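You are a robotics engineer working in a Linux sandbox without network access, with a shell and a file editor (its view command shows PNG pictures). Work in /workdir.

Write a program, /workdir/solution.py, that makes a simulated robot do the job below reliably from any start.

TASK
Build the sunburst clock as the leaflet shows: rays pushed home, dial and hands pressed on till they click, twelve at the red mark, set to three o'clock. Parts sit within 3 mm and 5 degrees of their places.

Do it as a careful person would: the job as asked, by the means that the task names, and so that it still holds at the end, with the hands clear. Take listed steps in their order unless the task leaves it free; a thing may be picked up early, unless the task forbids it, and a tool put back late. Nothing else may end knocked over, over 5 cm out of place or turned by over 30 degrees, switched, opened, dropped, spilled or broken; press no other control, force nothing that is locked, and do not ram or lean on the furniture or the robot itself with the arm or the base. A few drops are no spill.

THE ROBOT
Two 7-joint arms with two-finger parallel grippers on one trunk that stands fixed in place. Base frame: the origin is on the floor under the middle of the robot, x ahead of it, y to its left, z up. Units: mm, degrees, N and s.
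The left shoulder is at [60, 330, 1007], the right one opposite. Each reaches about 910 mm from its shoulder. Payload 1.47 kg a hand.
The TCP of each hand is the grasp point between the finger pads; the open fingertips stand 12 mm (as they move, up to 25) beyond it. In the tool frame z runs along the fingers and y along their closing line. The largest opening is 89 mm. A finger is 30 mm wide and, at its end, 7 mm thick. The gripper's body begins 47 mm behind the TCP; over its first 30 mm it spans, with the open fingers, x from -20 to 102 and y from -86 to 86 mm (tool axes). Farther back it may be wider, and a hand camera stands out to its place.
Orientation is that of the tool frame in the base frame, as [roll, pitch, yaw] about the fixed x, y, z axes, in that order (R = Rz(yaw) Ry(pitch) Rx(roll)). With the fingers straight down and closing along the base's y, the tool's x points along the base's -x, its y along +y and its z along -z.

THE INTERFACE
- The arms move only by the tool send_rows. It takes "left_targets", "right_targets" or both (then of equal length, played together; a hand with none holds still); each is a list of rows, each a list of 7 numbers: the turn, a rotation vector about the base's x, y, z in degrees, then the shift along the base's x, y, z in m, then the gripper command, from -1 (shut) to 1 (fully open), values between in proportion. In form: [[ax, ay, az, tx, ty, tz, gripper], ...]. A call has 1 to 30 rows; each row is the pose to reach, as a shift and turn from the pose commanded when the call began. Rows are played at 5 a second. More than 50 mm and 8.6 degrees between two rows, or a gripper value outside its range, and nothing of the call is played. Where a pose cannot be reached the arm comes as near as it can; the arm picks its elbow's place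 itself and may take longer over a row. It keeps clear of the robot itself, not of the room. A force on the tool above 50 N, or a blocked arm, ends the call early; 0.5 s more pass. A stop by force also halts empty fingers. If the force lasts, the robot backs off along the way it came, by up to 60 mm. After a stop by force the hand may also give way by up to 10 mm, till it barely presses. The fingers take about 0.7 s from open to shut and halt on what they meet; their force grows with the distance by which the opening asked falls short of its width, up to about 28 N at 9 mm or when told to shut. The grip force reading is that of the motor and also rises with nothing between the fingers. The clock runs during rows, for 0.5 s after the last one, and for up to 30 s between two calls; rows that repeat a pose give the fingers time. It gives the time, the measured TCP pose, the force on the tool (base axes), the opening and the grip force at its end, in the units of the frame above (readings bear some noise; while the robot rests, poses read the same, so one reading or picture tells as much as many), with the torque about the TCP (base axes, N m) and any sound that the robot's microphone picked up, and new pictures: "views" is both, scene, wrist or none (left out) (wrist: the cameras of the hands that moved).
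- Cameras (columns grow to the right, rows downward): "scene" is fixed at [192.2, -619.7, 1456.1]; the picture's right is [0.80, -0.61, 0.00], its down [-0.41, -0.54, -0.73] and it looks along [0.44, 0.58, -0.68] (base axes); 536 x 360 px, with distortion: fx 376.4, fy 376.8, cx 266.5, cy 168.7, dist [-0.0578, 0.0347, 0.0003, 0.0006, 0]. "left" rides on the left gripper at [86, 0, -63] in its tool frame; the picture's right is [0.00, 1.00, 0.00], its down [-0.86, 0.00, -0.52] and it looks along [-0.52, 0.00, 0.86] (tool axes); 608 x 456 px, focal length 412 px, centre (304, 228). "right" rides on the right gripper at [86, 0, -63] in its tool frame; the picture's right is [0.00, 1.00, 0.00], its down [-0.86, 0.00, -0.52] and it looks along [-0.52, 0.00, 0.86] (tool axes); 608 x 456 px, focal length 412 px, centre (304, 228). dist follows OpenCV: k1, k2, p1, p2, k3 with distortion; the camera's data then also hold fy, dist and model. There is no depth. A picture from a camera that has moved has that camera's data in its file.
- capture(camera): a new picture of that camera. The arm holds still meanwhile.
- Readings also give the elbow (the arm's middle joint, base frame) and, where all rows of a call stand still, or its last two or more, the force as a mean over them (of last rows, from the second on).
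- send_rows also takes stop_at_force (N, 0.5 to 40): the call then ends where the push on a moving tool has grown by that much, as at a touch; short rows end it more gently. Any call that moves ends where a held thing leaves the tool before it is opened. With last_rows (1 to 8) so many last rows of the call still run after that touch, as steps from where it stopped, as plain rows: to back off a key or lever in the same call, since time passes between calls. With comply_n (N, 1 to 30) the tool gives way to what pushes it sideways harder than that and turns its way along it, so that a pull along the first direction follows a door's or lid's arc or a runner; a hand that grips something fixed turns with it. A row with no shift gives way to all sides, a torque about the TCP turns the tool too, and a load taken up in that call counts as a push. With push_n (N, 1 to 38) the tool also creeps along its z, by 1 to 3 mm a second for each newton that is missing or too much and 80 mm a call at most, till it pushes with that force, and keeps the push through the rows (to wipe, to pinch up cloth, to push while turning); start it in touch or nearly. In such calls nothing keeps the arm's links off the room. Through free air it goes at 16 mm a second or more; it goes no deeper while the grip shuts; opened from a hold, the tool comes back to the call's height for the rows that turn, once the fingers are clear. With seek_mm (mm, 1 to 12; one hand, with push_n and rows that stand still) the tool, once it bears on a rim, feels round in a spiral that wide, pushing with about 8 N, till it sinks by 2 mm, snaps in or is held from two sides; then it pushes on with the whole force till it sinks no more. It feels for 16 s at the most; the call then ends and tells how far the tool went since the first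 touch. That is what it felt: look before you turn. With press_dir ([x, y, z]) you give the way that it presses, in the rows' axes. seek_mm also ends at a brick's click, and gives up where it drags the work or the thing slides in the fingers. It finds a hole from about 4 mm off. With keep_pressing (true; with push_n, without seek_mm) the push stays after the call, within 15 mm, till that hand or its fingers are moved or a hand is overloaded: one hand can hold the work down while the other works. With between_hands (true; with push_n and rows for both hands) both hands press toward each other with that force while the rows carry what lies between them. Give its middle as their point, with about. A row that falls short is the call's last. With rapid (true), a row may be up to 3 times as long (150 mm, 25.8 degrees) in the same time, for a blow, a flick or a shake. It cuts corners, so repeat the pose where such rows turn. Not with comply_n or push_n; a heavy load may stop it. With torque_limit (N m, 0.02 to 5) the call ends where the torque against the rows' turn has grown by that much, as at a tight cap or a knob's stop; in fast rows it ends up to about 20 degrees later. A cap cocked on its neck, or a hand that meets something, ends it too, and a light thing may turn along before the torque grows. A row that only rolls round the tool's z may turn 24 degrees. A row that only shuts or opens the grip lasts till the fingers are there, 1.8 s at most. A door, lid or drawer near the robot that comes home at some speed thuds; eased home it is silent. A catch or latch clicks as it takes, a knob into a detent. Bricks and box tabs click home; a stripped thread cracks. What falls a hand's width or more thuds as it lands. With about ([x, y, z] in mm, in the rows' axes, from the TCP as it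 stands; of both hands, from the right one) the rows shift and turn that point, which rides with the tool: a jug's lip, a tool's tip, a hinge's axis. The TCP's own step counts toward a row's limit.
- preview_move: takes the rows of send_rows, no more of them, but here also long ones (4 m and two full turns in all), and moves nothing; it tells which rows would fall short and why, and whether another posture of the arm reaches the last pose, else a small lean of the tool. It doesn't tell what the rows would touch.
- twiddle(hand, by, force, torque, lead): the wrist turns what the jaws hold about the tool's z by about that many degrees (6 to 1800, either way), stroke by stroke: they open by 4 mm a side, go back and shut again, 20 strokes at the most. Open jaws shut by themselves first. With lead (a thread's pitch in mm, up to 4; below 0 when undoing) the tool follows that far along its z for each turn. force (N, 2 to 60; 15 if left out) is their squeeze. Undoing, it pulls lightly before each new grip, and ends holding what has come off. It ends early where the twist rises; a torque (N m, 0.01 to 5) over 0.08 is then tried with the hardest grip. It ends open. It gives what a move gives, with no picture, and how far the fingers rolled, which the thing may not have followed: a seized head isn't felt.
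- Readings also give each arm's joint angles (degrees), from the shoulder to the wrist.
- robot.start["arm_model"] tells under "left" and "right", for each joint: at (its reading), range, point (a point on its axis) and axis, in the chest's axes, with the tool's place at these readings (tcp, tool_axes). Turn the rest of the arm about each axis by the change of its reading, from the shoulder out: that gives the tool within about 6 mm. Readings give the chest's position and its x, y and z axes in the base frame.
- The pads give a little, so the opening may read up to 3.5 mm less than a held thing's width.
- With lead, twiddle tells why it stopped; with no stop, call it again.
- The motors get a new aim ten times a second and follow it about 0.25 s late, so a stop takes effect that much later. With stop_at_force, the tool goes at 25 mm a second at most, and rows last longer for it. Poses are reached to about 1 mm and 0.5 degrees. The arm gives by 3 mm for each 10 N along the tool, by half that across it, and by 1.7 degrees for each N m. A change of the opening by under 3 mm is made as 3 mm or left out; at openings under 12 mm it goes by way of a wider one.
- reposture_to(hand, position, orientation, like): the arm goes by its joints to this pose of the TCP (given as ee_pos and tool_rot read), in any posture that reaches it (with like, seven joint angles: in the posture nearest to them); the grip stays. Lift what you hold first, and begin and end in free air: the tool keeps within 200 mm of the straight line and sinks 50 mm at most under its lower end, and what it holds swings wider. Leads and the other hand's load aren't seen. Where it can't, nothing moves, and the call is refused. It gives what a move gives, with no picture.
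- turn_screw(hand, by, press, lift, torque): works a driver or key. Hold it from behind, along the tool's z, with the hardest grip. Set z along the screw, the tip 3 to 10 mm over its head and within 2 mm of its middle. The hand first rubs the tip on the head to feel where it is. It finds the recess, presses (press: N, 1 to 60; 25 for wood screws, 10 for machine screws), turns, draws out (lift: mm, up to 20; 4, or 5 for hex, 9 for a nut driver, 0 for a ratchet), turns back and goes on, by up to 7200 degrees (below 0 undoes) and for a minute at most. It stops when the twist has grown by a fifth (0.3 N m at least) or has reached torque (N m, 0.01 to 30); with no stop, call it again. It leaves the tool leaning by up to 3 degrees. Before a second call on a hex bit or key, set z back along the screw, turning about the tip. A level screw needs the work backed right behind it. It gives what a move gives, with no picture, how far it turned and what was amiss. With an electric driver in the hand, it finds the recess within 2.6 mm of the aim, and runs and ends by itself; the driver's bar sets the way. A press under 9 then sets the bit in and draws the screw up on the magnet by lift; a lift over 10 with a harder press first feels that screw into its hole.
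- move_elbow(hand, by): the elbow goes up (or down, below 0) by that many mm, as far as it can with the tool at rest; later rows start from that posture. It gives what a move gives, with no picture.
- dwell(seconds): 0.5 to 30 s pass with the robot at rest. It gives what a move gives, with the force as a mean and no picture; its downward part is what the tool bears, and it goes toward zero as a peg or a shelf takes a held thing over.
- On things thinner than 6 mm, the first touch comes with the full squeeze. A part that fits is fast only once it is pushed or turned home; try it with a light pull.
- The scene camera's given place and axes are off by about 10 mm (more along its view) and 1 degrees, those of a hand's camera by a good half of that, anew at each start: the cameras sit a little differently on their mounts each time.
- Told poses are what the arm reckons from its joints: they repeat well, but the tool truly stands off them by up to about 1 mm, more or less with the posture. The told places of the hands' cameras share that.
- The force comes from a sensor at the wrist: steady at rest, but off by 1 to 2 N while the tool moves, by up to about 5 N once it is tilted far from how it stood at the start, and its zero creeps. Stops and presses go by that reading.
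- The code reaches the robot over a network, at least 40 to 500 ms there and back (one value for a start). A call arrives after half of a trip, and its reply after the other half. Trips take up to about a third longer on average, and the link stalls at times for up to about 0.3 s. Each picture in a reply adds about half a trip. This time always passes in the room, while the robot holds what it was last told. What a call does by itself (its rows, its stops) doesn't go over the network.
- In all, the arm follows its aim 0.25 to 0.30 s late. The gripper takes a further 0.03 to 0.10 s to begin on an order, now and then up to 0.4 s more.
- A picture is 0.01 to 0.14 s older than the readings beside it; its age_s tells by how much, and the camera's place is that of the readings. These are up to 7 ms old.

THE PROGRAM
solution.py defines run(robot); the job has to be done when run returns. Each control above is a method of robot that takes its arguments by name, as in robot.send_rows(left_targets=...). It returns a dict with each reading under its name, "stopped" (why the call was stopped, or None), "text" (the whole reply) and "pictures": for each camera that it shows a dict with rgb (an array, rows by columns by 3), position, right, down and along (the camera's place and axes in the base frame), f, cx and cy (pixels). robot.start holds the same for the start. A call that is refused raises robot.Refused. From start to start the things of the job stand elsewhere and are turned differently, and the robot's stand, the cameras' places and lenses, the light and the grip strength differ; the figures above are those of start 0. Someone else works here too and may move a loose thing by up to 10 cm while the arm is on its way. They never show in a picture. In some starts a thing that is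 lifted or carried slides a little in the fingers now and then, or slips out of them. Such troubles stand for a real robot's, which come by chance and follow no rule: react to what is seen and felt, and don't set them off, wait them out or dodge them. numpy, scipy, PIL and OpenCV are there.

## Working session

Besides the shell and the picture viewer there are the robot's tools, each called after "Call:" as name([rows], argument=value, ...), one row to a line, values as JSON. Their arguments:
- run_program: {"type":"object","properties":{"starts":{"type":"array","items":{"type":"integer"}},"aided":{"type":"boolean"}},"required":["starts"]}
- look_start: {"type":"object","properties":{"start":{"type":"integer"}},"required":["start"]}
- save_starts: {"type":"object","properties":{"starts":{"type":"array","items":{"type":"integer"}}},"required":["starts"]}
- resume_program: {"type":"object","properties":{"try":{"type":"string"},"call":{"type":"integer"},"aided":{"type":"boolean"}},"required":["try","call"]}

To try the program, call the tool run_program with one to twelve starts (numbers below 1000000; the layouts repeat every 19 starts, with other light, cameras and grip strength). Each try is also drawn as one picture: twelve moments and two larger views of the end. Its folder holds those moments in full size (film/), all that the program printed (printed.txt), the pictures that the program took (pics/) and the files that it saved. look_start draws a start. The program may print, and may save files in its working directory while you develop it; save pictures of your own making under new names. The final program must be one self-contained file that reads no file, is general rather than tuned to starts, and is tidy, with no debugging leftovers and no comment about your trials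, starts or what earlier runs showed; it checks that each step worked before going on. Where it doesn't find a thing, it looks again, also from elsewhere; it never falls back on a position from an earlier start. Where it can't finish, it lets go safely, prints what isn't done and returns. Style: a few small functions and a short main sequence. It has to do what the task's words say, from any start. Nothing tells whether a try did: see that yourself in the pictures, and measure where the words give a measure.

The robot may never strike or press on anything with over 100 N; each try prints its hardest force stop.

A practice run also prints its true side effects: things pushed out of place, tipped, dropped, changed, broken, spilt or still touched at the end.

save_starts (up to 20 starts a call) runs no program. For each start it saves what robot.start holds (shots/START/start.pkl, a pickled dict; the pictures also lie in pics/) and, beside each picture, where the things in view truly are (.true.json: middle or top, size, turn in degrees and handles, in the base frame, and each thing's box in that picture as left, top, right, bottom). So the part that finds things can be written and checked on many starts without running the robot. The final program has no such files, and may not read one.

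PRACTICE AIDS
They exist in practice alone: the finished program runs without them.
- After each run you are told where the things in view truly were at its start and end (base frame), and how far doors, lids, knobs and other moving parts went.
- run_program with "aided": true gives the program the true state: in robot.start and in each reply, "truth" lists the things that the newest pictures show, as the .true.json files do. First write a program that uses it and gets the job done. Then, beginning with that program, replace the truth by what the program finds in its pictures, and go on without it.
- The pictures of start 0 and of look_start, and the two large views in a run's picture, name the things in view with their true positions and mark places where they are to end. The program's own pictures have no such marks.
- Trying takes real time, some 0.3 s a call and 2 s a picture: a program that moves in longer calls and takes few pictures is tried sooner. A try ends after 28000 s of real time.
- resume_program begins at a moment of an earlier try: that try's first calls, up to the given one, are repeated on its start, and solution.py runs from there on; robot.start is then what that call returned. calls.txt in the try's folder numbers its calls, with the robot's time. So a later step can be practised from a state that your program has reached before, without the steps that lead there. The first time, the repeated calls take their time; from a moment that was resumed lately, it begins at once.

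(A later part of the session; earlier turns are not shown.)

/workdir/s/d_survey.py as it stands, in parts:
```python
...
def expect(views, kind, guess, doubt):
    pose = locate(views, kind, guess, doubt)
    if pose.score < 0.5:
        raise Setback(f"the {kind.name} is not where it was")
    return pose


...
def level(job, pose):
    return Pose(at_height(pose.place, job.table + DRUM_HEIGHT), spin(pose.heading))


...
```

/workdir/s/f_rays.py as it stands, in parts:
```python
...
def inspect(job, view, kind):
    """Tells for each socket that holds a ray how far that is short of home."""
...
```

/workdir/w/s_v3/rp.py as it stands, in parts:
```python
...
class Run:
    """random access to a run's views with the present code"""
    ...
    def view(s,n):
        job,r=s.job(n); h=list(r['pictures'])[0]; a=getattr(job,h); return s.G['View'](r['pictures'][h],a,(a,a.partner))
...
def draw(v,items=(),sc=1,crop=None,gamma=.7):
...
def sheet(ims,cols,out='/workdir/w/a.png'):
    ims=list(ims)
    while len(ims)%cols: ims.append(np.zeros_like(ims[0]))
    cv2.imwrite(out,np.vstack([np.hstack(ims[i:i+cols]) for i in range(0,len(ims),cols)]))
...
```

Call:
run_program(starts=[117,123,125,126,129,130,131,132,134,137,138,142], aided=true)

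```text
start 117: the program ran to its end; ended at 2316 s after 1142 calls; force stops 0; side effects: none; picture: runs/036_start117/film.png
truly, at the start (base frame, mm): clock drum middle [708.0, -60.0, 756.0], turned -171.0 degrees; walnut ray middle [613.0, 214.0, 752.0], turned -93.0 degrees; brass rod middle [590.0, -424.0, 750.0], turned -90.0 degrees; walnut ray middle [659.0, 212.0, 752.0], turned -93.0 degrees; brass rod middle [625.0, -424.0, 750.0], turned -90.0 degrees; walnut ray middle [705.0, 209.0, 752.0], turned -93.0 degrees; brass rod middle [660.0, -424.0, 750.0], turned -90.0 degrees; walnut ray middle [751.0, 207.0, 752.0], turned -93.0 degrees; brass rod middle [605.0, -543.0, 737.0], turned -161.0 degrees; walnut ray middle [797.0, 205.0, 752.0], turned -93.0 degrees; brass rod middle [551.0, -376.0, 737.0], turned 85.0 degrees; walnut ray middle [843.0, 202.0, 752.0], turned -93.0 degrees; brass rod middle [726.0, -536.0, 737.0], turned -2.0 degrees; clock dial middle [885.0, -453.0, 755.0], turned 108.0 degrees; short hour hand middle [679.0, 315.0, 742.0], turned -3.0 degrees; long minute hand middle [798.0, 309.0, 743.0], turned -93.0 degrees
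truly, at the end (base frame, mm): clock drum middle [683.0, -57.0, 756.0], turned -150.0 degrees; walnut ray middle [735.0, 35.0, 740.0], turned 60.0 degrees; brass rod middle [600.0, -104.0, 740.0], turned -152.0 degrees; walnut ray middle [789.0, -58.0, 738.0], turned -1.0 degrees; brass rod middle [680.0, 40.0, 740.0], turned 93.0 degrees; walnut ray middle [736.0, -149.0, 739.0], turned -60.0 degrees; brass rod middle [763.0, -8.0, 740.0], turned 32.0 degrees; walnut ray middle [629.0, -149.0, 740.0], turned -121.0 degrees; brass rod middle [601.0, -11.0, 740.0], turned 151.0 degrees; walnut ray middle [576.0, -56.0, 738.0], turned 179.0 degrees; brass rod middle [765.0, -102.0, 740.0], turned -28.0 degrees; walnut ray middle [629.0, 34.0, 738.0], turned 121.0 degrees; brass rod middle [681.0, -151.0, 740.0], turned -92.0 degrees; clock dial middle [885.0, -453.0, 755.0], turned 108.0 degrees; short hour hand middle [679.0, 315.0, 742.0], turned -3.0 degrees; long minute hand middle [798.0, 309.0, 743.0], turned -93.0 degrees
Trying again: the fingers missed the walnut ray
Not done: brass rods, dial, hour hand, minute hand, last check
calls 1142 cpu 161

start 123: the program ran to its end; ended at 2168 s after 1093 calls; force stops 0; side effects: none; picture: runs/036_start123/film.png
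truly, at the start (base frame, mm): clock drum middle [726.0, -106.0, 756.0], turned -71.0 degrees; walnut ray middle [610.0, 181.0, 752.0], turned -94.0 degrees; brass rod middle [583.0, -466.0, 750.0], turned -96.0 degrees; walnut ray middle [656.0, 177.0, 752.0], turned -94.0 degrees; brass rod middle [618.0, -470.0, 750.0], turned -96.0 degrees; walnut ray middle [702.0, 174.0, 752.0], turned -94.0 degrees; brass rod middle [686.0, -391.0, 737.0], turned 164.0 degrees; walnut ray middle [748.0, 170.0, 752.0], turned -94.0 degrees; brass rod middle [687.0, -477.0, 750.0], turned -96.0 degrees; walnut ray middle [794.0, 167.0, 752.0], turned -94.0 degrees; brass rod middle [722.0, -481.0, 750.0], turned -96.0 degrees; walnut ray middle [839.0, 163.0, 752.0], turned -94.0 degrees; brass rod middle [757.0, -485.0, 750.0], turned -96.0 degrees; clock dial middle [890.0, -547.0, 751.0], turned 70.0 degrees; short hour hand middle [678.0, 280.0, 742.0], turned -4.0 degrees; long minute hand middle [797.0, 271.0, 743.0], turned -94.0 degrees
truly, at the end (base frame, mm): clock drum middle [690.0, -90.0, 756.0], turned -93.0 degrees; walnut ray middle [747.0, -1.0, 738.0], turned 57.0 degrees; brass rod middle [770.0, -139.0, 740.0], turned -30.0 degrees; walnut ray middle [797.0, -94.0, 739.0], turned -2.0 degrees; brass rod middle [605.0, -132.0, 740.0], turned -155.0 degrees; walnut ray middle [739.0, -185.0, 740.0], turned -63.0 degrees; brass rod middle [610.0, -40.0, 740.0], turned 148.0 degrees; walnut ray middle [631.0, -179.0, 738.0], turned -124.0 degrees; brass rod middle [692.0, 8.0, 740.0], turned 90.0 degrees; walnut ray middle [583.0, -86.0, 738.0], turned 178.0 degrees; brass rod middle [773.0, -46.0, 740.0], turned 29.0 degrees; walnut ray middle [640.0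, 4.0, 740.0], turned 118.0 degrees; brass rod middle [684.0, -184.0, 740.0], turned -95.0 degrees; clock dial middle [889.0, -547.0, 751.0], turned 70.0 degrees; short hour hand middle [678.0, 280.0, 742.0], turned -4.0 degrees; long minute hand middle [797.0, 271.0, 743.0], turned -94.0 degrees
Not done: brass rods, dial, hour hand, minute hand, last check
calls 1093 cpu 144

start 125: the program ran to its end; ended at 1968 s after 928 calls; force stops 0; side effects: none; picture: runs/036_start125/film.png
truly, at the start (base frame, mm): clock drum middle [722.0, -54.0, 756.0], turned 77.0 degrees; walnut ray middle [559.0, 173.0, 752.0], turned -95.0 degrees; brass rod middle [523.0, -370.0, 746.0], turned 68.0 degrees; walnut ray middle [605.0, 169.0, 752.0], turned -95.0 degrees; brass rod middle [649.0, -342.0, 737.0], turned -179.0 degrees; walnut ray middle [651.0, 165.0, 752.0], turned -95.0 degrees; brass rod middle [610.0, -424.0, 750.0], turned -90.0 degrees; walnut ray middle [697.0, 161.0, 752.0], turned -95.0 degrees; brass rod middle [645.0, -424.0, 750.0], turned -90.0 degrees; walnut ray middle [743.0, 157.0, 752.0], turned -95.0 degrees; brass rod middle [588.0, -524.0, 737.0], turned -172.0 degrees; walnut ray middle [789.0, 153.0, 752.0], turned -95.0 degrees; brass rod middle [738.0, -386.0, 745.0], turned 6.0 degrees; clock dial middle [864.0, -507.0, 746.0], turned 35.0 degrees; short hour hand middle [629.0, 271.0, 742.0], turned -5.0 degrees; long minute hand middle [747.0, 261.0, 743.0], turned -95.0 degrees
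truly, at the end (base frame, mm): clock drum middle [613.0, -99.0, 756.0], turned 91.0 degrees; walnut ray middle [665.0, -5.0, 738.0], turned 60.0 degrees; brass rod middle [697.0, -144.0, 740.0], turned -27.0 degrees; walnut ray middle [720.0, -96.0, 738.0], turned 2.0 degrees; brass rod middle [614.0, -194.0, 740.0], turned -89.0 degrees; walnut ray middle [668.0, -191.0, 740.0], turned -59.0 degrees; brass rod middle [532.0, -147.0, 740.0], turned -150.0 degrees; walnut ray middle [561.0, -192.0, 738.0], turned -120.0 degrees; brass rod middle [530.0, -54.0, 740.0], turned 152.0 degrees; walnut ray middle [505.0, -103.0, 739.0], turned -178.0 degrees; brass rod middle [694.0, -50.0, 740.0], turned 31.0 degrees; walnut ray middle [557.0, -8.0, 740.0], turned 121.0 degrees; brass rod middle [612.0, -5.0, 740.0], turned 90.0 degrees; clock dial middle [613.0, -99.0, 761.0], turned 92.0 degrees; short hour hand middle [613.0, -84.0, 773.0], turned 91.0 degrees; long minute hand middle [588.0, -100.0, 782.0], turned 92.0 degrees
The clock is built.
calls 928 cpu 129

start 126: the program ran to its end; ended at 2054 s after 1027 calls; force stops 0; side effects: none; picture: runs/036_start126/film.png
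truly, at the start (base frame, mm): clock drum middle [688.0, -102.0, 756.0], turned -126.0 degrees; walnut ray middle [571.0, 244.0, 752.0], turned -91.0 degrees; brass rod middle [535.0, -363.0, 750.0], turned -90.0 degrees; walnut ray middle [617.0, 244.0, 752.0], turned -91.0 degrees; brass rod middle [570.0, -364.0, 750.0], turned -90.0 degrees; walnut ray middle [663.0, 243.0, 752.0], turned -91.0 degrees; brass rod middle [605.0, -364.0, 750.0], turned -90.0 degrees; walnut ray middle [709.0, 242.0, 752.0], turned -91.0 degrees; brass rod middle [640.0, -364.0, 750.0], turned -90.0 degrees; walnut ray middle [755.0, 242.0, 752.0], turned -91.0 degrees; brass rod middle [675.0, -364.0, 750.0], turned -90.0 degrees; walnut ray middle [801.0, 241.0, 752.0], turned -91.0 degrees; brass rod middle [710.0, -364.0, 750.0], turned -90.0 degrees; clock dial middle [839.0, -393.0, 753.0], turned -142.0 degrees; short hour hand middle [632.0, 347.0, 742.0], turned -1.0 degrees; long minute hand middle [751.0, 346.0, 743.0], turned -91.0 degrees
truly, at the end (base frame, mm): clock drum middle [609.0, -30.0, 756.0], turned -150.0 degrees; walnut ray middle [664.0, 61.0, 740.0], turned 58.0 degrees; brass rod middle [690.0, -78.0, 740.0], turned -31.0 degrees; walnut ray middle [715.0, -31.0, 739.0], turned -1.0 degrees; brass rod middle [528.0, -78.0, 740.0], turned -148.0 degrees; walnut ray middle [661.0, -122.0, 739.0], turned -61.0 degrees; brass rod middle [529.0, 19.0, 740.0], turned 148.0 degrees; walnut ray middle [555.0, -121.0, 740.0], turned -121.0 degrees; brass rod middle [612.0, 65.0, 740.0], turned 87.0 degrees; walnut ray middle [503.0, -27.0, 738.0], turned 178.0 degrees; brass rod middle [693.0, 17.0, 740.0], turned 28.0 degrees; walnut ray middle [556.0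, 62.0, 738.0], turned 120.0 degrees; brass rod middle [610.0, -125.0, 740.0], turned -88.0 degrees; clock dial middle [609.0, -30.0, 761.0], turned -151.0 degrees; short hour hand middle [596.0, -37.0, 773.0], turned -151.0 degrees; long minute hand middle [621.0, -51.0, 782.0], turned -151.0 degrees
The clock is built.
calls 1027 cpu 140

start 129: the program ran to its end; ended at 1085 s after 513 calls; force stops 0; side effects: none; picture: runs/036_start129/film.png
truly, at the start (base frame, mm): clock drum middle [727.0, -103.0, 756.0], turned 112.0 degrees; walnut ray middle [559.0, 173.0, 752.0], turned -94.0 degrees; brass rod middle [505.0, -405.0, 741.0], turned 110.0 degrees; walnut ray middle [605.0, 170.0, 752.0], turned -94.0 degrees; brass rod middle [572.0, -391.0, 750.0], turned -93.0 degrees; walnut ray middle [650.0, 167.0, 752.0], turned -94.0 degrees; brass rod middle [607.0, -393.0, 750.0], turned -93.0 degrees; walnut ray middle [696.0, 164.0, 752.0], turned -94.0 degrees; brass rod middle [602.0, -474.0, 745.0], turned 174.0 degrees; walnut ray middle [742.0, 161.0, 752.0], turned -94.0 degrees; brass rod middle [677.0, -397.0, 750.0], turned -93.0 degrees; walnut ray middle [788.0, 158.0, 752.0], turned -94.0 degrees; brass rod middle [712.0, -399.0, 750.0], turned -93.0 degrees; clock dial middle [821.0, -419.0, 755.0], turned 94.0 degrees; short hour hand middle [626.0, 273.0, 742.0], turned -4.0 degrees; long minute hand middle [744.0, 265.0, 743.0], turned -94.0 degrees
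truly, at the end (base frame, mm): clock drum middle [595.0, -110.0, 756.0], turned 34.0 degrees; walnut ray middle [702.0, -103.0, 738.0], turned 3.0 degrees; brass rod middle [505.0, -405.0, 741.0], turned 110.0 degrees; walnut ray middle [655.0, -197.0, 739.0], turned -55.0 degrees; brass rod middle [572.0, -391.0, 750.0], turned -93.0 degrees; walnut ray middle [549.0, -206.0, 740.0], turned -115.0 degrees; brass rod middle [607.0, -393.0, 750.0], turned -93.0 degrees; walnut ray middle [490.0, -118.0, 739.0], turned -176.0 degrees; brass rod middle [602.0, -474.0, 745.0], turned 174.0 degrees; walnut ray middle [533.0, -24.0, 739.0], turned 127.0 degrees; brass rod middle [677.0, -397.0, 750.0], turned -93.0 degrees; walnut ray middle [639.0, 51.0, 742.0], turned 151.0 degrees; brass rod middle [712.0, -399.0, 750.0], turned -93.0 degrees; clock dial middle [821.0, -419.0, 755.0], turned 94.0 degrees; short hour hand middle [554.0, 206.0, 742.0], turned -22.0 degrees; long minute hand middle [664.0, 161.0, 743.0], turned -112.0 degrees
Trying again: the fingers met something on the way to the walnut ray
Trying again: the fingers met something on the way to the walnut ray
Trying again: the fingers met something on the way to the walnut ray
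Trying again: the fingers met something on the way to the walnut ray
Trying again: the fingers met something on the way to the walnut ray
Trying again: the fingers met something on the way to the walnut ray
Not done: walnut rays, brass rods, dial, hour hand, minute hand, last check
calls 512 cpu 146

start 130: the program ran to its end; ended at 1891 s after 903 calls; force stops 0; side effects: none; picture: runs/036_start130/film.png
truly, at the start (base frame, mm): clock drum middle [728.0, -132.0, 756.0], turned 156.0 degrees; walnut ray middle [560.0, 215.0, 752.0], turned -95.0 degrees; brass rod middle [526.0, -439.0, 750.0], turned -83.0 degrees; walnut ray middle [605.0, 212.0, 752.0], turned -95.0 degrees; brass rod middle [561.0, -435.0, 750.0], turned -83.0 degrees; walnut ray middle [651.0, 208.0, 752.0], turned -95.0 degrees; brass rod middle [596.0, -431.0, 750.0], turned -83.0 degrees; walnut ray middle [697.0, 204.0, 752.0], turned -95.0 degrees; brass rod middle [631.0, -426.0, 750.0], turned -83.0 degrees; walnut ray middle [743.0, 201.0, 752.0], turned -95.0 degrees; brass rod middle [665.0, -422.0, 750.0], turned -83.0 degrees; walnut ray middle [789.0, 197.0, 752.0], turned -95.0 degrees; brass rod middle [700.0, -418.0, 750.0], turned -83.0 degrees; clock dial middle [829.0, -443.0, 753.0], turned -104.0 degrees; short hour hand middle [628.0, 314.0, 742.0], turned -5.0 degrees; long minute hand middle [747.0, 305.0, 743.0], turned -95.0 degrees
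truly, at the end (base frame, mm): clock drum middle [616.0, -66.0, 756.0], turned 153.0 degrees; walnut ray middle [664.0, 29.0, 738.0], turned 64.0 degrees; brass rod middle [700.0, -109.0, 740.0], turned -26.0 degrees; walnut ray middle [722.0, -63.0, 740.0], turned 1.0 degrees; brass rod middle [537.0, -118.0, 740.0], turned -146.0 degrees; walnut ray middle [673.0, -156.0, 739.0], turned -59.0 degrees; brass rod middle [533.0, -23.0, 740.0], turned 152.0 degrees; walnut ray middle [567.0, -160.0, 739.0], turned -118.0 degrees; brass rod middle [614.0, 29.0, 740.0], turned 91.0 degrees; walnut ray middle [510.0, -71.0, 740.0], turned -178.0 degrees; brass rod middle [696.0, -15.0, 740.0], turned 33.0 degrees; walnut ray middle [560.0, 24.0, 738.0], turned 121.0 degrees; brass rod middle [621.0, -160.0, 740.0], turned -87.0 degrees; clock dial middle [616.0, -66.0, 761.0], turned 152.0 degrees; short hour hand middle [603.0, -59.0, 773.0], turned 152.0 degrees; long minute hand middle [605.0, -88.0, 782.0], turned 152.0 degrees
The clock is built.
calls 903 cpu 136

start 131: the program ran to its end; ended at 1858 s after 943 calls; force stops 0; side effects: none; picture: runs/036_start131/film.png
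truly, at the start (base frame, mm): clock drum middle [611.0, 32.0, 756.0], turned 102.0 degrees; walnut ray middle [563.0, 310.0, 752.0], turned -96.0 degrees; brass rod middle [540.0, -324.0, 750.0], turned -90.0 degrees; walnut ray middle [608.0, 305.0, 752.0], turned -96.0 degrees; brass rod middle [575.0, -324.0, 750.0], turned -90.0 degrees; walnut ray middle [654.0, 301.0, 752.0], turned -96.0 degrees; brass rod middle [809.0, -269.0, 746.0], turned 45.0 degrees; walnut ray middle [700.0, 296.0, 752.0], turned -96.0 degrees; brass rod middle [645.0, -324.0, 750.0], turned -90.0 degrees; walnut ray middle [746.0, 291.0, 752.0], turned -96.0 degrees; brass rod middle [503.0, -354.0, 737.0], turned -91.0 degrees; walnut ray middle [791.0, 286.0, 752.0], turned -96.0 degrees; brass rod middle [715.0, -324.0, 750.0], turned -90.0 degrees; clock dial middle [834.0, -411.0, 747.0], turned -172.0 degrees; long minute hand middle [752.0, 395.0, 743.0], turned -96.0 degrees; rod rest middle [700.0, -330.0, 741.0], turned -90.0 degrees
truly, at the end (base frame, mm): clock drum middle [610.0, 2.0, 756.0], turned 91.0 degrees; walnut ray middle [662.0, 94.0, 738.0], turned 60.0 degrees; brass rod middle [528.0, 48.0, 740.0], turned 149.0 degrees; walnut ray middle [716.0, 5.0, 738.0], turned 2.0 degrees; brass rod middle [608.0, 96.0, 740.0], turned 90.0 degrees; walnut ray middle [664.0, -90.0, 740.0], turned -60.0 degrees; brass rod middle [613.0, -94.0, 740.0], turned -87.0 degrees; walnut ray middle [558.0, -91.0, 738.0], turned -120.0 degrees; brass rod middle [692.0, -44.0, 740.0], turned -29.0 degrees; walnut ray middle [503.0, -1.0, 739.0], turned -179.0 degrees; brass rod middle [529.0, -47.0, 740.0], turned -149.0 degrees; walnut ray middle [555.0, 93.0, 739.0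], turned 120.0 degrees; brass rod middle [690.0, 51.0, 740.0], turned 32.0 degrees; clock dial middle [610.0, 2.0, 761.0], turned 91.0 degrees; short hour hand middle [610.0, 17.0, 773.0], turned 91.0 degrees; long minute hand middle [585.0, 1.0, 782.0], turned 91.0 degrees
Trying again: the fingers missed the walnut ray
The clock is built.
calls 943 cpu 134

start 132: the program ran to its end; ended at 2084 s after 986 calls; force stops 0; side effects: none; picture: runs/036_start132/film.png
truly, at the start (base frame, mm): clock drum middle [745.0, 64.0, 756.0], turned -8.0 degrees; walnut ray middle [557.0, 332.0, 752.0], turned -98.0 degrees; brass rod middle [540.0, -274.0, 750.0], turned -90.0 degrees; walnut ray middle [603.0, 325.0, 752.0], turned -98.0 degrees; brass rod middle [575.0, -274.0, 750.0], turned -90.0 degrees; walnut ray middle [648.0, 319.0, 752.0], turned -98.0 degrees; brass rod middle [599.0, -432.0, 737.0], turned -160.0 degrees; walnut ray middle [694.0, 312.0, 752.0], turned -98.0 degrees; brass rod middle [645.0, -274.0, 750.0], turned -90.0 degrees; walnut ray middle [739.0, 306.0, 752.0], turned -98.0 degrees; brass rod middle [587.0, -168.0, 737.0], turned 10.0 degrees; walnut ray middle [785.0, 299.0, 752.0], turned -98.0 degrees; brass rod middle [715.0, -274.0, 750.0], turned -90.0 degrees; clock dial middle [808.0, -280.0, 755.0], turned -90.0 degrees; short hour hand middle [632.0, 426.0, 742.0], turned -8.0 degrees; long minute hand middle [750.0, 409.0, 743.0], turned -98.0 degrees
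truly, at the end (base frame, mm): clock drum middle [607.0, 5.0, 756.0], turned -29.0 degrees; walnut ray middle [659.0, 98.0, 739.0], turned 61.0 degrees; brass rod middle [690.0, -41.0, 740.0], turned -29.0 degrees; walnut ray middle [714.0, 7.0, 740.0], turned 1.0 degrees; brass rod middle [525.0, 50.0, 740.0], turned 152.0 degrees; walnut ray middle [662.0, -87.0, 738.0], turned -60.0 degrees; brass rod middle [606.0, 99.0, 740.0], turned 90.0 degrees; walnut ray middle [557.0, -89.0, 738.0], turned -118.0 degrees; brass rod middle [689.0, 52.0, 740.0], turned 29.0 degrees; walnut ray middle [501.0, 3.0, 740.0], turned -180.0 degrees; brass rod middle [527.0, -45.0, 740.0], turned -148.0 degrees; walnut ray middle [553.0, 96.0, 738.0], turned 121.0 degrees; brass rod middle [609.0, -90.0, 740.0], turned -89.0 degrees; clock dial middle [607.0, 5.0, 761.0], turned -29.0 degrees; short hour hand middle [621.0, -3.0, 773.0], turned -29.0 degrees; long minute hand middle [620.0, 26.0, 782.0], turned -30.0 degrees
The clock is built.
calls 986 cpu 143

start 134: the program ran to its end; ended at 2086 s after 969 calls; force stops 0; side effects: none; picture: runs/036_start134/film.png
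truly, at the start (base frame, mm): clock drum middle [659.0, -94.0, 756.0], turned -173.0 degrees; walnut ray middle [564.0, 190.0, 752.0], turned -96.0 degrees; brass rod middle [538.0, -425.0, 750.0], turned -91.0 degrees; walnut ray middle [610.0, 185.0, 752.0], turned -96.0 degrees; brass rod middle [573.0, -425.0, 750.0], turned -91.0 degrees; walnut ray middle [656.0, 180.0, 752.0], turned -96.0 degrees; brass rod middle [608.0, -426.0, 750.0], turned -91.0 degrees; walnut ray middle [701.0, 175.0, 752.0], turned -96.0 degrees; brass rod middle [846.0, -346.0, 737.0], turned -6.0 degrees; walnut ray middle [747.0, 170.0, 752.0], turned -96.0 degrees; brass rod middle [550.0, -562.0, 737.0], turned -5.0 degrees; walnut ray middle [793.0, 165.0, 752.0], turned -96.0 degrees; brass rod middle [713.0, -428.0, 750.0], turned -91.0 degrees; clock dial middle [821.0, -475.0, 754.0], turned 16.0 degrees; short hour hand middle [636.0, 286.0, 742.0], turned -6.0 degrees; long minute hand middle [754.0, 274.0, 743.0], turned -96.0 degrees
truly, at the end (base frame, mm): walnut ray middle [672.0, -5.0, 740.0], turned 60.0 degrees; brass rod middle [703.0, -143.0, 740.0], turned -27.0 degrees; walnut ray middle [726.0, -96.0, 738.0], turned 1.0 degrees; brass rod middle [539.0, -146.0, 740.0], turned -150.0 degrees; walnut ray middle [676.0, -189.0, 739.0], turned -59.0 degrees; brass rod middle [538.0, -52.0, 740.0], turned 151.0 degrees; walnut ray middle [568.0, -191.0, 739.0], turned -120.0 degrees; brass rod middle [701.0, -49.0, 740.0], turned 32.0 degrees; walnut ray middle [514.0, -99.0, 738.0], turned 180.0 degrees; brass rod middle [621.0, -193.0, 740.0], turned -90.0 degrees; walnut ray middle [565.0, -7.0, 739.0], turned 121.0 degrees; brass rod middle [618.0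, -4.0, 740.0], turned 91.0 degrees; clock dial middle [620.0, -98.0, 761.0], turned -149.0 degrees; short hour hand middle [607.0, -106.0, 773.0], turned -150.0 degrees; long minute hand middle [633.0, -119.0, 782.0], turned -150.0 degrees; ray rest middle [681.0, 203.0, 739.0], turned -96.0 degrees
Trying again: the fingers missed the drum
The clock is built.
calls 969 cpu 145

start 137: the program ran to its end; ended at 2001 s after 1001 calls; force stops 0; side effects: none; picture: runs/036_start137/film.png
truly, at the start (base frame, mm): clock drum middle [701.0, -39.0, 756.0], turned 151.0 degrees; walnut ray middle [565.0, 260.0, 752.0], turned -97.0 degrees; brass rod middle [537.0, -395.0, 750.0], turned -88.0 degrees; walnut ray middle [610.0, 254.0, 752.0], turned -97.0 degrees; brass rod middle [572.0, -394.0, 750.0], turned -88.0 degrees; walnut ray middle [656.0, 248.0, 752.0], turned -97.0 degrees; brass rod middle [683.0, -284.0, 737.0], turned 4.0 degrees; walnut ray middle [702.0, 243.0, 752.0], turned -97.0 degrees; brass rod middle [642.0, -392.0, 750.0], turned -88.0 degrees; walnut ray middle [747.0, 237.0, 752.0], turned -97.0 degrees; brass rod middle [841.0, -285.0, 737.0], turned 1.0 degrees; walnut ray middle [793.0, 231.0, 752.0], turned -97.0 degrees; brass rod middle [504.0, -461.0, 737.0], turned 87.0 degrees; clock dial middle [858.0, -468.0, 747.0], turned 54.0 degrees; short hour hand middle [638.0, 356.0, 742.0], turned -7.0 degrees; long minute hand middle [756.0, 340.0, 743.0], turned -97.0 degrees
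truly, at the end (base frame, mm): clock drum middle [615.0, -29.0, 756.0], turned 155.0 degrees; walnut ray middle [659.0, 69.0, 738.0], turned 66.0 degrees; brass rod middle [537.0, -83.0, 740.0], turned -146.0 degrees; walnut ray middle [721.0, -19.0, 740.0], turned 5.0 degrees; brass rod middle [529.0, 10.0, 740.0], turned 156.0 degrees; walnut ray middle [676.0, -116.0, 738.0], turned -55.0 degrees; brass rod middle [693.0, 24.0, 740.0], turned 33.0 degrees; walnut ray middle [570.0, -125.0, 739.0], turned -115.0 degrees; brass rod middle [605.0, 65.0, 740.0], turned 97.0 degrees; walnut ray middle [509.0, -38.0, 740.0], turned -175.0 degrees; brass rod middle [625.0, -125.0, 740.0], turned -84.0 degrees; walnut ray middle [554.0, 58.0, 739.0], turned 125.0 degrees; brass rod middle [700.0, -68.0, 740.0], turned -25.0 degrees; clock dial middle [615.0, -29.0, 761.0], turned 155.0 degrees; short hour hand middle [601.0, -22.0, 773.0], turned 155.0 degrees; long minute hand middle [605.0, -51.0, 782.0], turned 155.0 degrees
The clock is built.
calls 1001 cpu 143

start 138: the program ran to its end; ended at 1988 s after 970 calls; force stops 0; side effects: none; picture: runs/036_start138/film.png
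truly, at the start (base frame, mm): clock drum middle [723.0, -159.0, 756.0], turned 117.0 degrees; walnut ray middle [560.0, 228.0, 752.0], turned -99.0 degrees; brass rod middle [541.0, -400.0, 750.0], turned -96.0 degrees; walnut ray middle [605.0, 220.0, 752.0], turned -99.0 degrees; brass rod middle [576.0, -404.0, 750.0], turned -96.0 degrees; walnut ray middle [651.0, 213.0, 752.0], turned -99.0 degrees; brass rod middle [611.0, -408.0, 750.0], turned -96.0 degrees; walnut ray middle [696.0, 205.0, 752.0], turned -99.0 degrees; brass rod middle [645.0, -412.0, 750.0], turned -96.0 degrees; walnut ray middle [742.0, 198.0, 752.0], turned -99.0 degrees; brass rod middle [595.0, -510.0, 737.0], turned 163.0 degrees; walnut ray middle [787.0, 190.0, 752.0], turned -99.0 degrees; brass rod middle [715.0, -420.0, 750.0], turned -96.0 degrees; clock dial middle [830.0, -503.0, 749.0], turned 2.0 degrees; short hour hand middle [637.0, 320.0, 742.0], turned -9.0 degrees; long minute hand middle [754.0, 301.0, 743.0], turned -99.0 degrees
truly, at the end (base frame, mm): clock drum middle [624.0, -52.0, 756.0], turned 154.0 degrees; walnut ray middle [671.0, 44.0, 738.0], turned 65.0 degrees; brass rod middle [709.0, -95.0, 740.0], turned -28.0 degrees; walnut ray middle [731.0, -47.0, 740.0], turned 2.0 degrees; brass rod middle [546.0, -105.0, 740.0], turned -146.0 degrees; walnut ray middle [683.0, -141.0, 738.0], turned -57.0 degrees; brass rod middle [618.0, 42.0, 740.0], turned 95.0 degrees; walnut ray middle [577.0, -147.0, 739.0], turned -116.0 degrees; brass rod middle [704.0, -1.0, 740.0], turned 33.0 degrees; walnut ray middle [518.0, -60.0, 740.0], turned -176.0 degrees; brass rod middle [540.0, -10.0, 740.0], turned 154.0 degrees; walnut ray middle [567.0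, 37.0, 738.0], turned 122.0 degrees; brass rod middle [629.0, -147.0, 740.0], turned -88.0 degrees; clock dial middle [624.0, -52.0, 761.0], turned 154.0 degrees; short hour hand middle [610.0, -45.0, 773.0], turned 154.0 degrees; long minute hand middle [614.0, -74.0, 782.0], turned 154.0 degrees
The clock is built.
calls 970 cpu 145

start 142: the program ran to its end; ended at 2263 s after 986 calls; force stops 0; side effects: none; picture: runs/036_start142/film.png
truly, at the start (base frame, mm): clock drum middle [726.0, -106.0, 756.0], turned -71.0 degrees; walnut ray middle [610.0, 181.0, 752.0], turned -94.0 degrees; brass rod middle [583.0, -466.0, 750.0], turned -96.0 degrees; walnut ray middle [656.0, 177.0, 752.0], turned -94.0 degrees; brass rod middle [618.0, -470.0, 750.0], turned -96.0 degrees; walnut ray middle [702.0, 174.0, 752.0], turned -94.0 degrees; brass rod middle [686.0, -391.0, 737.0], turned 164.0 degrees; walnut ray middle [748.0, 170.0, 752.0], turned -94.0 degrees; brass rod middle [687.0, -477.0, 750.0], turned -96.0 degrees; walnut ray middle [794.0, 167.0, 752.0], turned -94.0 degrees; brass rod middle [722.0, -481.0, 750.0], turned -96.0 degrees; walnut ray middle [839.0, 163.0, 752.0], turned -94.0 degrees; brass rod middle [757.0, -485.0, 750.0], turned -96.0 degrees; clock dial middle [890.0, -547.0, 751.0], turned 70.0 degrees; short hour hand middle [678.0, 280.0, 742.0], turned -4.0 degrees; long minute hand middle [797.0, 271.0, 743.0], turned -94.0 degrees
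truly, at the end (base frame, mm): clock drum middle [678.0, -56.0, 756.0], turned -95.0 degrees; walnut ray middle [739.0, 30.0, 738.0], turned 54.0 degrees; brass rod middle [756.0, -109.0, 740.0], turned -33.0 degrees; walnut ray middle [784.0, -64.0, 739.0], turned -4.0 degrees; brass rod middle [593.0, -96.0, 740.0], turned -155.0 degrees; walnut ray middle [723.0, -152.0, 740.0], turned -64.0 degrees; brass rod middle [599.0, -4.0, 740.0], turned 147.0 degrees; walnut ray middle [617.0, -143.0, 738.0], turned -125.0 degrees; brass rod middle [684.0, 38.0, 740.0], turned 88.0 degrees; walnut ray middle [570.0, -49.0, 738.0], turned 177.0 degrees; brass rod middle [762.0, -15.0, 740.0], turned 28.0 degrees; walnut ray middle [632.0, 39.0, 740.0], turned 116.0 degrees; brass rod middle [669.0, -150.0, 740.0], turned -97.0 degrees; clock dial middle [889.0, -547.0, 751.0], turned 70.0 degrees; short hour hand middle [678.0, 281.0, 742.0], turned -4.0 degrees; long minute hand middle [797.0, 272.0, 743.0], turned -94.0 degrees
Trying again: the left hand did not get where it was sent
Trying again: the left hand did not get where it was sent
Trying again: the left hand did not get where it was sent
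Trying again: the left hand did not get where it was sent
Trying again: the left hand did not get where it was sent
Trying again: the left hand did not get where it was sent
Not done: brass rods, dial, hour hand, minute hand, last check
calls 986 cpu 135
```

```bash
cd /workdir/runs; for s in 117 123; do echo == $s; awk '/way_to_rest/{p=1} p' 036_start$s/log.txt | grep -E "way_to|nudge_ray|turn_clock|inspect 30|Trying|!" | cut -c1-170 | head -42; done
```

```text
== 117
  782 way_to_rest (array([55., 40.,  0.]), -10)
782 turn_clock  right [667.7 -25.  754.2] -10
  792 inspect 30:1.5 90:3.1 150:1.5 210:0.3 270:0.7 330:-0.4 | true 30:1.7 90:3.6 150:1.0 210:0.4 270:0.9 330:0.1
792 nudge_ray  brass rod 90 3.1
  803 inspect 30:1.9 90:-0.3 150:1.7 210:-0.3 270:-0.1 330:-0.2 | true 30:1.7 90:0.0 150:2.1 210:1.3 270:0.3 330:0.1
803 nudge_ray  walnut ray 180 2.7
  814 inspect 30:0.8 90:0.0 150:4.1 210:1.0 270:0.1 330:-0.3 | true 30:0.8 90:0.6 150:4.1 210:2.6 270:0.3 330:0.1
814 nudge_ray  brass rod 150 4.1
  825 inspect 30:0.4 90:-0.1 150:-0.1 210:5.0 270:-0.1 330:-0.4 | true 30:-0.1 90:-0.3 150:0.1 210:4.0 270:0.7 330:0.1
825 nudge_ray  brass rod 210 5.0
  836 inspect 30:-0.3 90:0.1 150:1.5 210:-0.1 270:0.9 330:-0.2 | true 30:-0.1 90:-0.3 150:1.2 210:0.4 270:1.7 330:1.0
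836 nudge_ray  walnut ray 180 2.8
  847 inspect 30:-0.1 90:0.2 150:4.0 210:4.1 270:0.9 330:-0.2 | true 30:-0.5 90:0.3 150:5.2 210:3.5 270:1.2 330:0.0
847 nudge_ray  brass rod 210 4.1
  858 inspect 30:-0.0 90:-0.1 150:7.4 210:-0.1 270:1.1 330:-0.3 | true 30:0.4 90:0.3 150:5.3 210:-0.1 270:0.9 330:0.1
858 nudge_ray  brass rod 150 7.4
  869 inspect 30:-0.3 90:1.0 150:0.0 210:1.7 270:0.0 330:-0.1 | true 30:-0.1 90:1.7 150:0.2 210:0.8 270:0.6 330:0.1
869 nudge_ray  walnut ray 120 1.6
  880 inspect 30:-0.1 90:1.3 150:0.3 210:1.7 270:-0.1 330:-0.2 | true 30:-0.1 90:1.7 150:0.2 210:1.3 270:0.0 330:0.1
  880 way_to_rest (array([ 0., 20.,  0.]), -5)
880 turn_clock  right [676.3 -17.8 754.2] -5
  890 inspect 30:1.1 90:3.4 150:0.9 210:-0.2 270:-0.1 330:-0.3 | true 30:1.4 90:4.1 150:0.0 210:0.3 270:0.4 330:0.0
890 nudge_ray  brass rod 90 3.4
  901 inspect 30:1.9 90:-0.0 150:0.8 210:-0.5 270:0.0 330:-0.4 | true 30:1.4 90:-0.4 150:0.0 210:-0.2 270:0.9 330:0.0
901 nudge_ray  walnut ray 120 2.9
  912 inspect 30:2.0 90:2.8 150:2.2 210:-0.2 270:0.0 330:-0.5 | true 30:1.9 90:3.2 150:0.0 210:0.2 270:0.4 330:0.0
912 nudge_ray  brass rod 90 2.8
  923 inspect 30:2.8 90:0.0 150:2.7 210:-0.3 270:0.3 330:0.1 | true 30:3.1 90:0.2 150:1.0 210:0.2 270:0.0 330:0.0
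923 nudge_ray  brass rod 30 2.8
  932 inspect 30:-0.4 90:-0.2 150:2.4 210:-0.2 270:0.1 330:-0.2 | true 30:-0.4 90:0.2 150:1.0 210:0.2 270:0.0 330:0.0
932 nudge_ray  walnut ray 180 2.6
  943 inspect 30:-0.3 90:0.0 150:2.8 210:3.4 270:0.0 330:-0.5 | true 30:-0.4 90:0.2 150:2.0 210:3.2 270:0.9 330:0.0
943 nudge_ray  brass rod 210 3.4
  954 inspect 30:-0.2 90:0.0 150:3.0 210:-0.2 270:0.9 330:-0.4 | true 30:0.5 90:0.2 150:3.0 210:-0.4 270:0.9 330:0.0
954 nudge_ray  walnut ray 120 3.4
  965 inspect 30:0.1 90:3.5 150:9.9 210:-0.1 270:-0.0 330:-0.2 | true 30:0.0 90:3.8 150:7.0 210:0.2 270:0.0 330:0.0
965 nudge_ray  brass rod 150 9.9
  976 inspect 30:-0.2 90:6.1 150:-0.1 210:1.8 270:0.0 330:-0.3 | true 30:0.0 90:5.1 150:0.0 210:2.4 270:0.0 330:0.0
976 nudge_ray  brass rod 90 6.1
  987 inspect 30:0.2 90:-0.0 150:0.3 210:1.5 270:0.2 330:-0.2 | true 30:0.4 90:0.2 150:1.0 210:2.0 270:0.0 330:0.0
987 nudge_ray  walnut ray 120 3.3
  998 inspect 30:0.5 90:2.7 150:2.7 210:1.5 270:-0.2 330:-0.3 | true 30:0.0 90:2.9 150:3.0 210:2.4 270:0.0 330:0.0
== 123
  733 way_to_rest (array([50., 40.,  0.]), -10)
733 turn_clock  right [661.7 -45.7 753.9] -10
  743 inspect 30:4.2 90:3.2 150:2.5 210:0.6 270:-0.1 330:2.1 | true 30:3.6 90:1.0 150:3.1 210:1.0 270:0.1 330:2.6
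743 nudge_ray  brass rod 30 4.2
  754 inspect 30:-0.6 90:2.9 150:1.3 210:-0.1 270:-0.0 330:2.5 | true 30:-0.5 90:1.0 150:2.3 210:0.2 270:0.1 330:2.6
754 nudge_ray  walnut ray 60 4.5
  765 inspect 30:2.4 90:1.0 150:1.8 210:-0.2 270:0.0 330:2.4 | true 30:2.6 90:0.0 150:3.1 210:0.2 270:0.1 330:2.6
765 nudge_ray  brass rod 30 2.4
  776 inspect 30:-0.6 90:1.0 150:1.5 210:0.4 270:-0.1 330:2.3 | true 30:-0.5 90:0.0 150:3.1 210:0.2 270:0.1 330:2.6
776 nudge_ray  brass rod 330 2.3
  785 inspect 30:-0.4 90:1.1 150:2.0 210:0.4 270:0.4 330:-0.2 | true 30:-0.5 90:0.0 150:3.1 210:0.2 270:0.1 330:-0.1
785 nudge_ray  brass rod 150 2.0
  794 inspect 30:-0.5 90:1.2 150:0.3 210:0.6 270:-0.1 330:-0.2 | true 30:0.3 90:0.0 150:-0.1 210:0.2 270:0.1 330:-0.1
794 nudge_ray  walnut ray 120 3.4
  805 inspect 30:-0.5 90:2.3 150:3.5 210:0.4 270:-0.2 330:-0.0 | true 30:-0.5 90:2.1 150:2.6 210:0.7 270:0.1 330:0.8
805 nudge_ray  brass rod 150 3.5
  814 inspect 30:-0.5 90:5.2 150:0.2 210:1.2 270:-0.4 330:-0.1 | true 30:-0.8 90:3.2 150:0.8 210:2.0 270:0.0 330:-0.1
814 nudge_ray  brass rod 90 5.2
  825 inspect 30:0.4 90:-0.1 150:0.8 210:-0.2 270:-0.3 330:-0.1 | true 30:0.0 90:0.1 150:1.3 210:0.7 270:0.0 330:-0.5
825 nudge_ray  walnut ray 60 3.8
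  836 inspect 30:3.5 90:2.1 150:0.6 210:0.2 270:-0.0 330:-0.0 | true 30:2.8 90:2.0 150:0.9 210:-0.2 270:0.1 330:-0.1
836 nudge_ray  brass rod 30 3.5
  845 inspect 30:-0.6 90:2.5 150:0.1 210:0.3 270:-0.2 330:0.3 | true 30:0.3 90:2.0 150:0.4 210:-0.2 270:0.1 330:0.4
845 nudge_ray  walnut ray 60 2.9
  856 inspect 30:2.4 90:4.8 150:0.5 210:0.4 270:-0.2 330:0.3 | true 30:2.3 90:6.0 150:0.9 210:0.7 270:0.1 330:0.4
856 nudge_ray  brass rod 90 4.8
  867 inspect 30:2.5 90:-0.0 150:0.7 210:0.2 270:0.0 330:0.2 | true 30:2.3 90:0.1 150:0.9 210:0.7 270:0.1 330:0.4
867 nudge_ray  brass rod 30 2.5
  876 inspect 30:-0.5 90:0.2 150:0.2 210:0.4 270:0.1 330:0.8 | true 30:-0.5 90:0.1 150:0.4 210:0.7 270:0.1 330:1.3
876 nudge_ray  walnut ray 60 2.4
  887 inspect 30:2.2 90:2.8 150:0.4 210:0.3 270:-0.1 330:0.7 | true 30:2.6 90:3.0 150:0.4 210:-0.2 270:0.2 330:1.3
887 nudge_ray  brass rod 90 2.8
  898 inspect 30:2.1 90:-0.3 150:0.3 210:0.3 270:-0.0 330:0.7 | true 30:2.6 90:0.1 150:0.4 210:-0.2 270:0.2 330:1.3
  898 way_to_rest (array([10., 10.,  0.]), -5)
898 turn_clock  right [666.6 -57.5 753.9] -5
  908 inspect 30:4.2 90:2.5 150:-0.2 210:-0.9 270:-0.1 330:1.7 | true 30:4.8 90:1.1 150:0.6 210:-0.1 270:0.0 330:1.7
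908 nudge_ray  brass rod 30 4.2
  917 inspect 30:-0.5 90:2.8 150:-0.2 210:-0.8 270:-0.2 330:1.9 | true 30:-0.5 90:1.1 150:0.6 210:0.8 270:0.0 330:2.3
917 nudge_ray  walnut ray 120 4.0
  928 inspect 30:-0.3 90:5.2 150:5.9 210:-0.0 270:-0.2 330:-0.0 | true 30:0.4 90:4.1 150:3.3 210:-0.1 270:0.0 330:-0.2
928 nudge_ray  brass rod 150 5.9
  937 inspect 30:-0.5 90:4.8 150:-0.1 210:1.3 270:-0.0 330:0.0 | true 30:0.4 90:6.0 150:0.0 210:1.3 270:0.1 330:0.7
```

```bash
cd /workdir/runs; awk '/way_to_rest/{p=1} p' 036_start142/log.txt | grep -E "way_to|nudge_ray|turn_clock|inspect 30|Trying|!" | cut -c1-250 | head -22
```

```text
  737 way_to_rest (array([50., 30.,  0.]), -10)
737 turn_clock  right [664.2 -55.8 753.7] -10
  747 inspect 30:4.4 90:1.6 150:0.7 210:1.5 270:0.3 330:1.9 | true 30:3.1 90:0.0 150:0.4 210:2.4 270:0.1 330:1.7
747 nudge_ray  brass rod 30 4.4
  758 inspect 30:0.3 90:2.3 150:0.1 210:0.2 270:0.1 330:2.6 | true 30:-0.5 90:1.0 150:-0.5 210:0.7 270:0.1 330:2.6
758 nudge_ray  walnut ray 60 4.4
  769 inspect 30:4.7 90:4.1 150:0.5 210:0.3 270:0.2 330:2.8 | true 30:3.6 90:3.0 150:-0.5 210:-0.2 270:0.2 330:2.6
769 nudge_ray  brass rod 30 4.7
  778 inspect 30:0.4 90:5.0 150:-0.0 210:0.3 270:0.3 330:5.0 | true 30:-0.5 90:4.0 150:-0.5 210:-0.2 270:0.2 330:4.4
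778 nudge_ray  brass rod 90 5.0
  789 inspect 30:0.8 90:0.8 150:3.1 210:0.3 270:0.0 330:2.9 | true 30:0.9 90:0.0 150:0.9 210:0.2 270:0.1 330:2.6
789 nudge_ray  brass rod 150 3.1
  798 inspect 30:0.5 90:1.8 150:0.5 210:2.0 270:-0.0 330:0.5 | true 30:0.3 90:1.0 150:0.0 210:1.9 270:0.0 330:-0.5
798 nudge_ray  brass rod 210 2.0
  807 inspect 30:0.3 90:1.2 150:1.1 210:0.1 270:0.3 330:0.5 | true 30:0.3 90:1.0 150:0.4 210:-0.2 270:0.0 330:-0.1
807 nudge_ray  walnut ray 240 1.3
  816 inspect 30:0.5 90:0.9 150:1.4 210:1.4 270:1.3 330:0.5 | true 30:0.3 90:0.1 150:0.8 210:1.2 270:1.0 330:-0.1
816 nudge_ray  walnut ray 120 1.3
  827 inspect 30:0.4 90:2.0 150:3.0 210:1.4 270:0.0 330:0.5 | true 30:0.3 90:2.1 150:2.6 210:1.5 270:0.0 330:-0.1
827 nudge_ray  brass rod 150 3.0
  836 inspect 30:0.6 90:2.6 150:0.4 210:2.8 270:0.3 330:0.6 | true 30:0.0 90:2.1 150:0.4 210:2.4 270:0.0 330:-0.1
836 nudge_ray  brass rod 210 2.8
```

```bash
cd /workdir/s; awk '/^  (880|901|912|932|965) (find|inspect)|^    (880|901|912|932|965) see/' ../runs/036_start117/log.txt | cut -c1-200; cat > t31.py <<'E'
from rp import *
R=Run(sys.argv[1]); G=R.G; globals().update({k:v for k,v in G.items() if k[0]!='_' and k not in('R','G','run','np','sys')})
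ims=[]
for n in map(int,sys.argv[2:]):
    job,r=R.job(n); v=R.view(n); D=[p for k,p in map(tpose,R.T.truth) if k is DRUM][0]
    job.clock=level(job,expect([v],DRUM,D,(2,2,.3,.1,.1,1))); job.filled=set(range(0,360,30)); SEEN.clear()
    for k in (WALNUT,ROD): inspect(job,v,k)
    best=[max(SEEN[i:i+2],key=lambda s:s[3].score) for i in range(0,len(SEEN),2)]
    print('cam',v.place,[round(b[3].score,2) for b in best])
    ims.append(draw(v,[(b[2],b[3]) for b in best],2,crop=(860,860)))
sheet(ims,2)
E
python t31.py 036_start117 912 965
```

```text
  880 find drum  <[676.3 -37.8 752.4] h-56.1 t[-0.  0.] s0.95> err [-0.8  0.9 -1.6] -0.1
    880 see drum <[676.3 -37.8 754.2] h-56.2 t[0. 0.] s0.94> moved [-0.   0.  -0.1] err [-0.8  0.9  0.2] -0.2
  880 inspect 0:-0.3 60:-1.0 120:0.5 180:2.2 240:-0.8 300:0.1 | true 0:-0.1 60:0.2 120:-0.0 180:0.2 240:0.1 300:-0.0
  880 inspect 30:-0.1 90:1.3 150:0.3 210:1.7 270:-0.1 330:-0.2 | true 30:-0.1 90:1.7 150:0.2 210:1.3 270:0.0 330:0.1
  901 find drum  <[675.2 -17.6 752.6] h-60.2 t[0. 0.] s0.95> err [-0.3  0.4 -1.4] -0.2
    901 see drum <[675.2 -17.5 754.2] h-60.3 t[0. 0.] s0.93> moved [-0.   0.  -0.1] err [-0.3  0.5  0.2] -0.3
  901 inspect 0:-0.1 60:-1.0 120:2.9 180:2.7 240:-0.7 300:0.2 | true 0:0.6 60:0.0 120:0.3 180:0.2 240:0.0 300:0.7
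  901 inspect 30:1.9 90:-0.0 150:0.8 210:-0.5 270:0.0 330:-0.4 | true 30:1.4 90:-0.4 150:0.0 210:-0.2 270:0.9 330:0.0
  912 find drum  <[672.6 -20.7 752.4] h-60.3 t[0. 0.] s0.95> err [-0.5 -0.2 -1.6] -0.3
    912 see drum <[672.6 -20.6 754.2] h-60.3 t[0. 0.] s0.94> moved [-0.   0.  -0.1] err [-0.5 -0.1  0.2] -0.3
  912 inspect 0:-0.2 60:-1.0 120:2.1 180:2.5 240:-0.5 300:0.1 | true 0:0.6 60:0.0 120:-0.2 180:0.2 240:1.0 300:0.7
  912 inspect 30:2.0 90:2.8 150:2.2 210:-0.2 270:0.0 330:-0.5 | true 30:1.9 90:3.2 150:0.0 210:0.2 270:0.4 330:0.0
  932 find drum  <[672.  -20.2 752.5] h-59.8 t[0. 0.] s0.95> err [-0.7  0.4 -1.5] 0.2
    932 see drum <[672.  -20.1 754.2] h-59.8 t[0. 0.] s0.93> moved [-0.   0.  -0.1] err [-0.8  0.4  0.2] 0.2
  932 inspect 0:-0.2 60:-1.0 120:2.0 180:2.6 240:-0.8 300:0.2 | true 0:0.2 60:0.0 120:-0.2 180:0.2 240:0.0 300:0.2
  932 inspect 30:-0.4 90:-0.2 150:2.4 210:-0.2 270:0.1 330:-0.2 | true 30:-0.4 90:0.2 150:1.0 210:0.2 270:0.0 330:0.0
  965 find drum  <[673.1 -27.  752.7] h-60.0 t[0. 0.] s0.95> err [-0.8  0.6 -1.3] -0.0
    965 see drum <[673.1 -26.9 754.2] h-60.0 t[0. 0.] s0.95> moved [-0.   0.  -0.1] err [-0.9  0.6  0.2] -0.0
  965 inspect 0:-0.1 60:-0.7 120:1.1 180:2.7 240:-0.6 300:0.4 | true 0:0.2 60:0.0 120:0.6 180:0.7 240:1.0 300:0.7
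  965 inspect 30:0.1 90:3.5 150:9.9 210:-0.1 270:-0.0 330:-0.2 | true 30:0.0 90:3.8 150:7.0 210:0.2 270:0.0 330:0.0
    912 see drum <[672.6 -20.7 753.9] h-60.2 t[0. 0.] s0.94> moved [-0.5 -0.2 -0.1] err [-0.5 -0.2 -0.1] -0.2
  912 inspect 0:-0.2 60:-0.9 120:2.3 180:2.6 240:-0.4 300:0.2 | true 0:0.6 60:0.0 120:-0.2 180:0.2 240:1.0 300:0.7
  912 inspect 30:2.0 90:2.9 150:2.3 210:-0.2 270:-0.0 330:-0.4 | true 30:1.9 90:3.2 150:0.0 210:0.2 270:0.4 330:0.0
cam [ 674.9  -11.3 1123.5] [np.float64(0.89), np.float64(0.93), np.float64(0.77), np.float64(0.83), np.float64(0.83), np.float64(0.88), np.float64(0.93), np.float64(0.9), np.float64(0.78), np.float64(0.88), np.float64(0.89), np.float64(0.93)]
    965 see drum <[673.1 -27.  754. ] h-60.0 t[0. 0.] s0.95> moved [-0.8  0.6 -0. ] err [-0.8  0.6 -0. ] -0.0
  965 inspect 0:0.0 60:-0.6 120:1.2 180:2.8 240:-0.5 300:0.5 | true 0:0.2 60:0.0 120:0.6 180:0.7 240:1.0 300:0.7
  965 inspect 30:0.2 90:3.6 150:10.0 210:-0.0 270:0.1 330:-0.1 | true 30:0.0 90:3.8 150:7.0 210:0.2 270:0.0 330:0.0
cam [ 675.5  -17.2 1124.9] [np.float64(0.88), np.float64(0.93), np.float64(0.84), np.float64(0.82), np.float64(0.83), np.float64(0.88), np.float64(0.91), np.float64(0.91), np.float64(0.74), np.float64(0.9), np.float64(0.91), np.float64(0.92)]
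```

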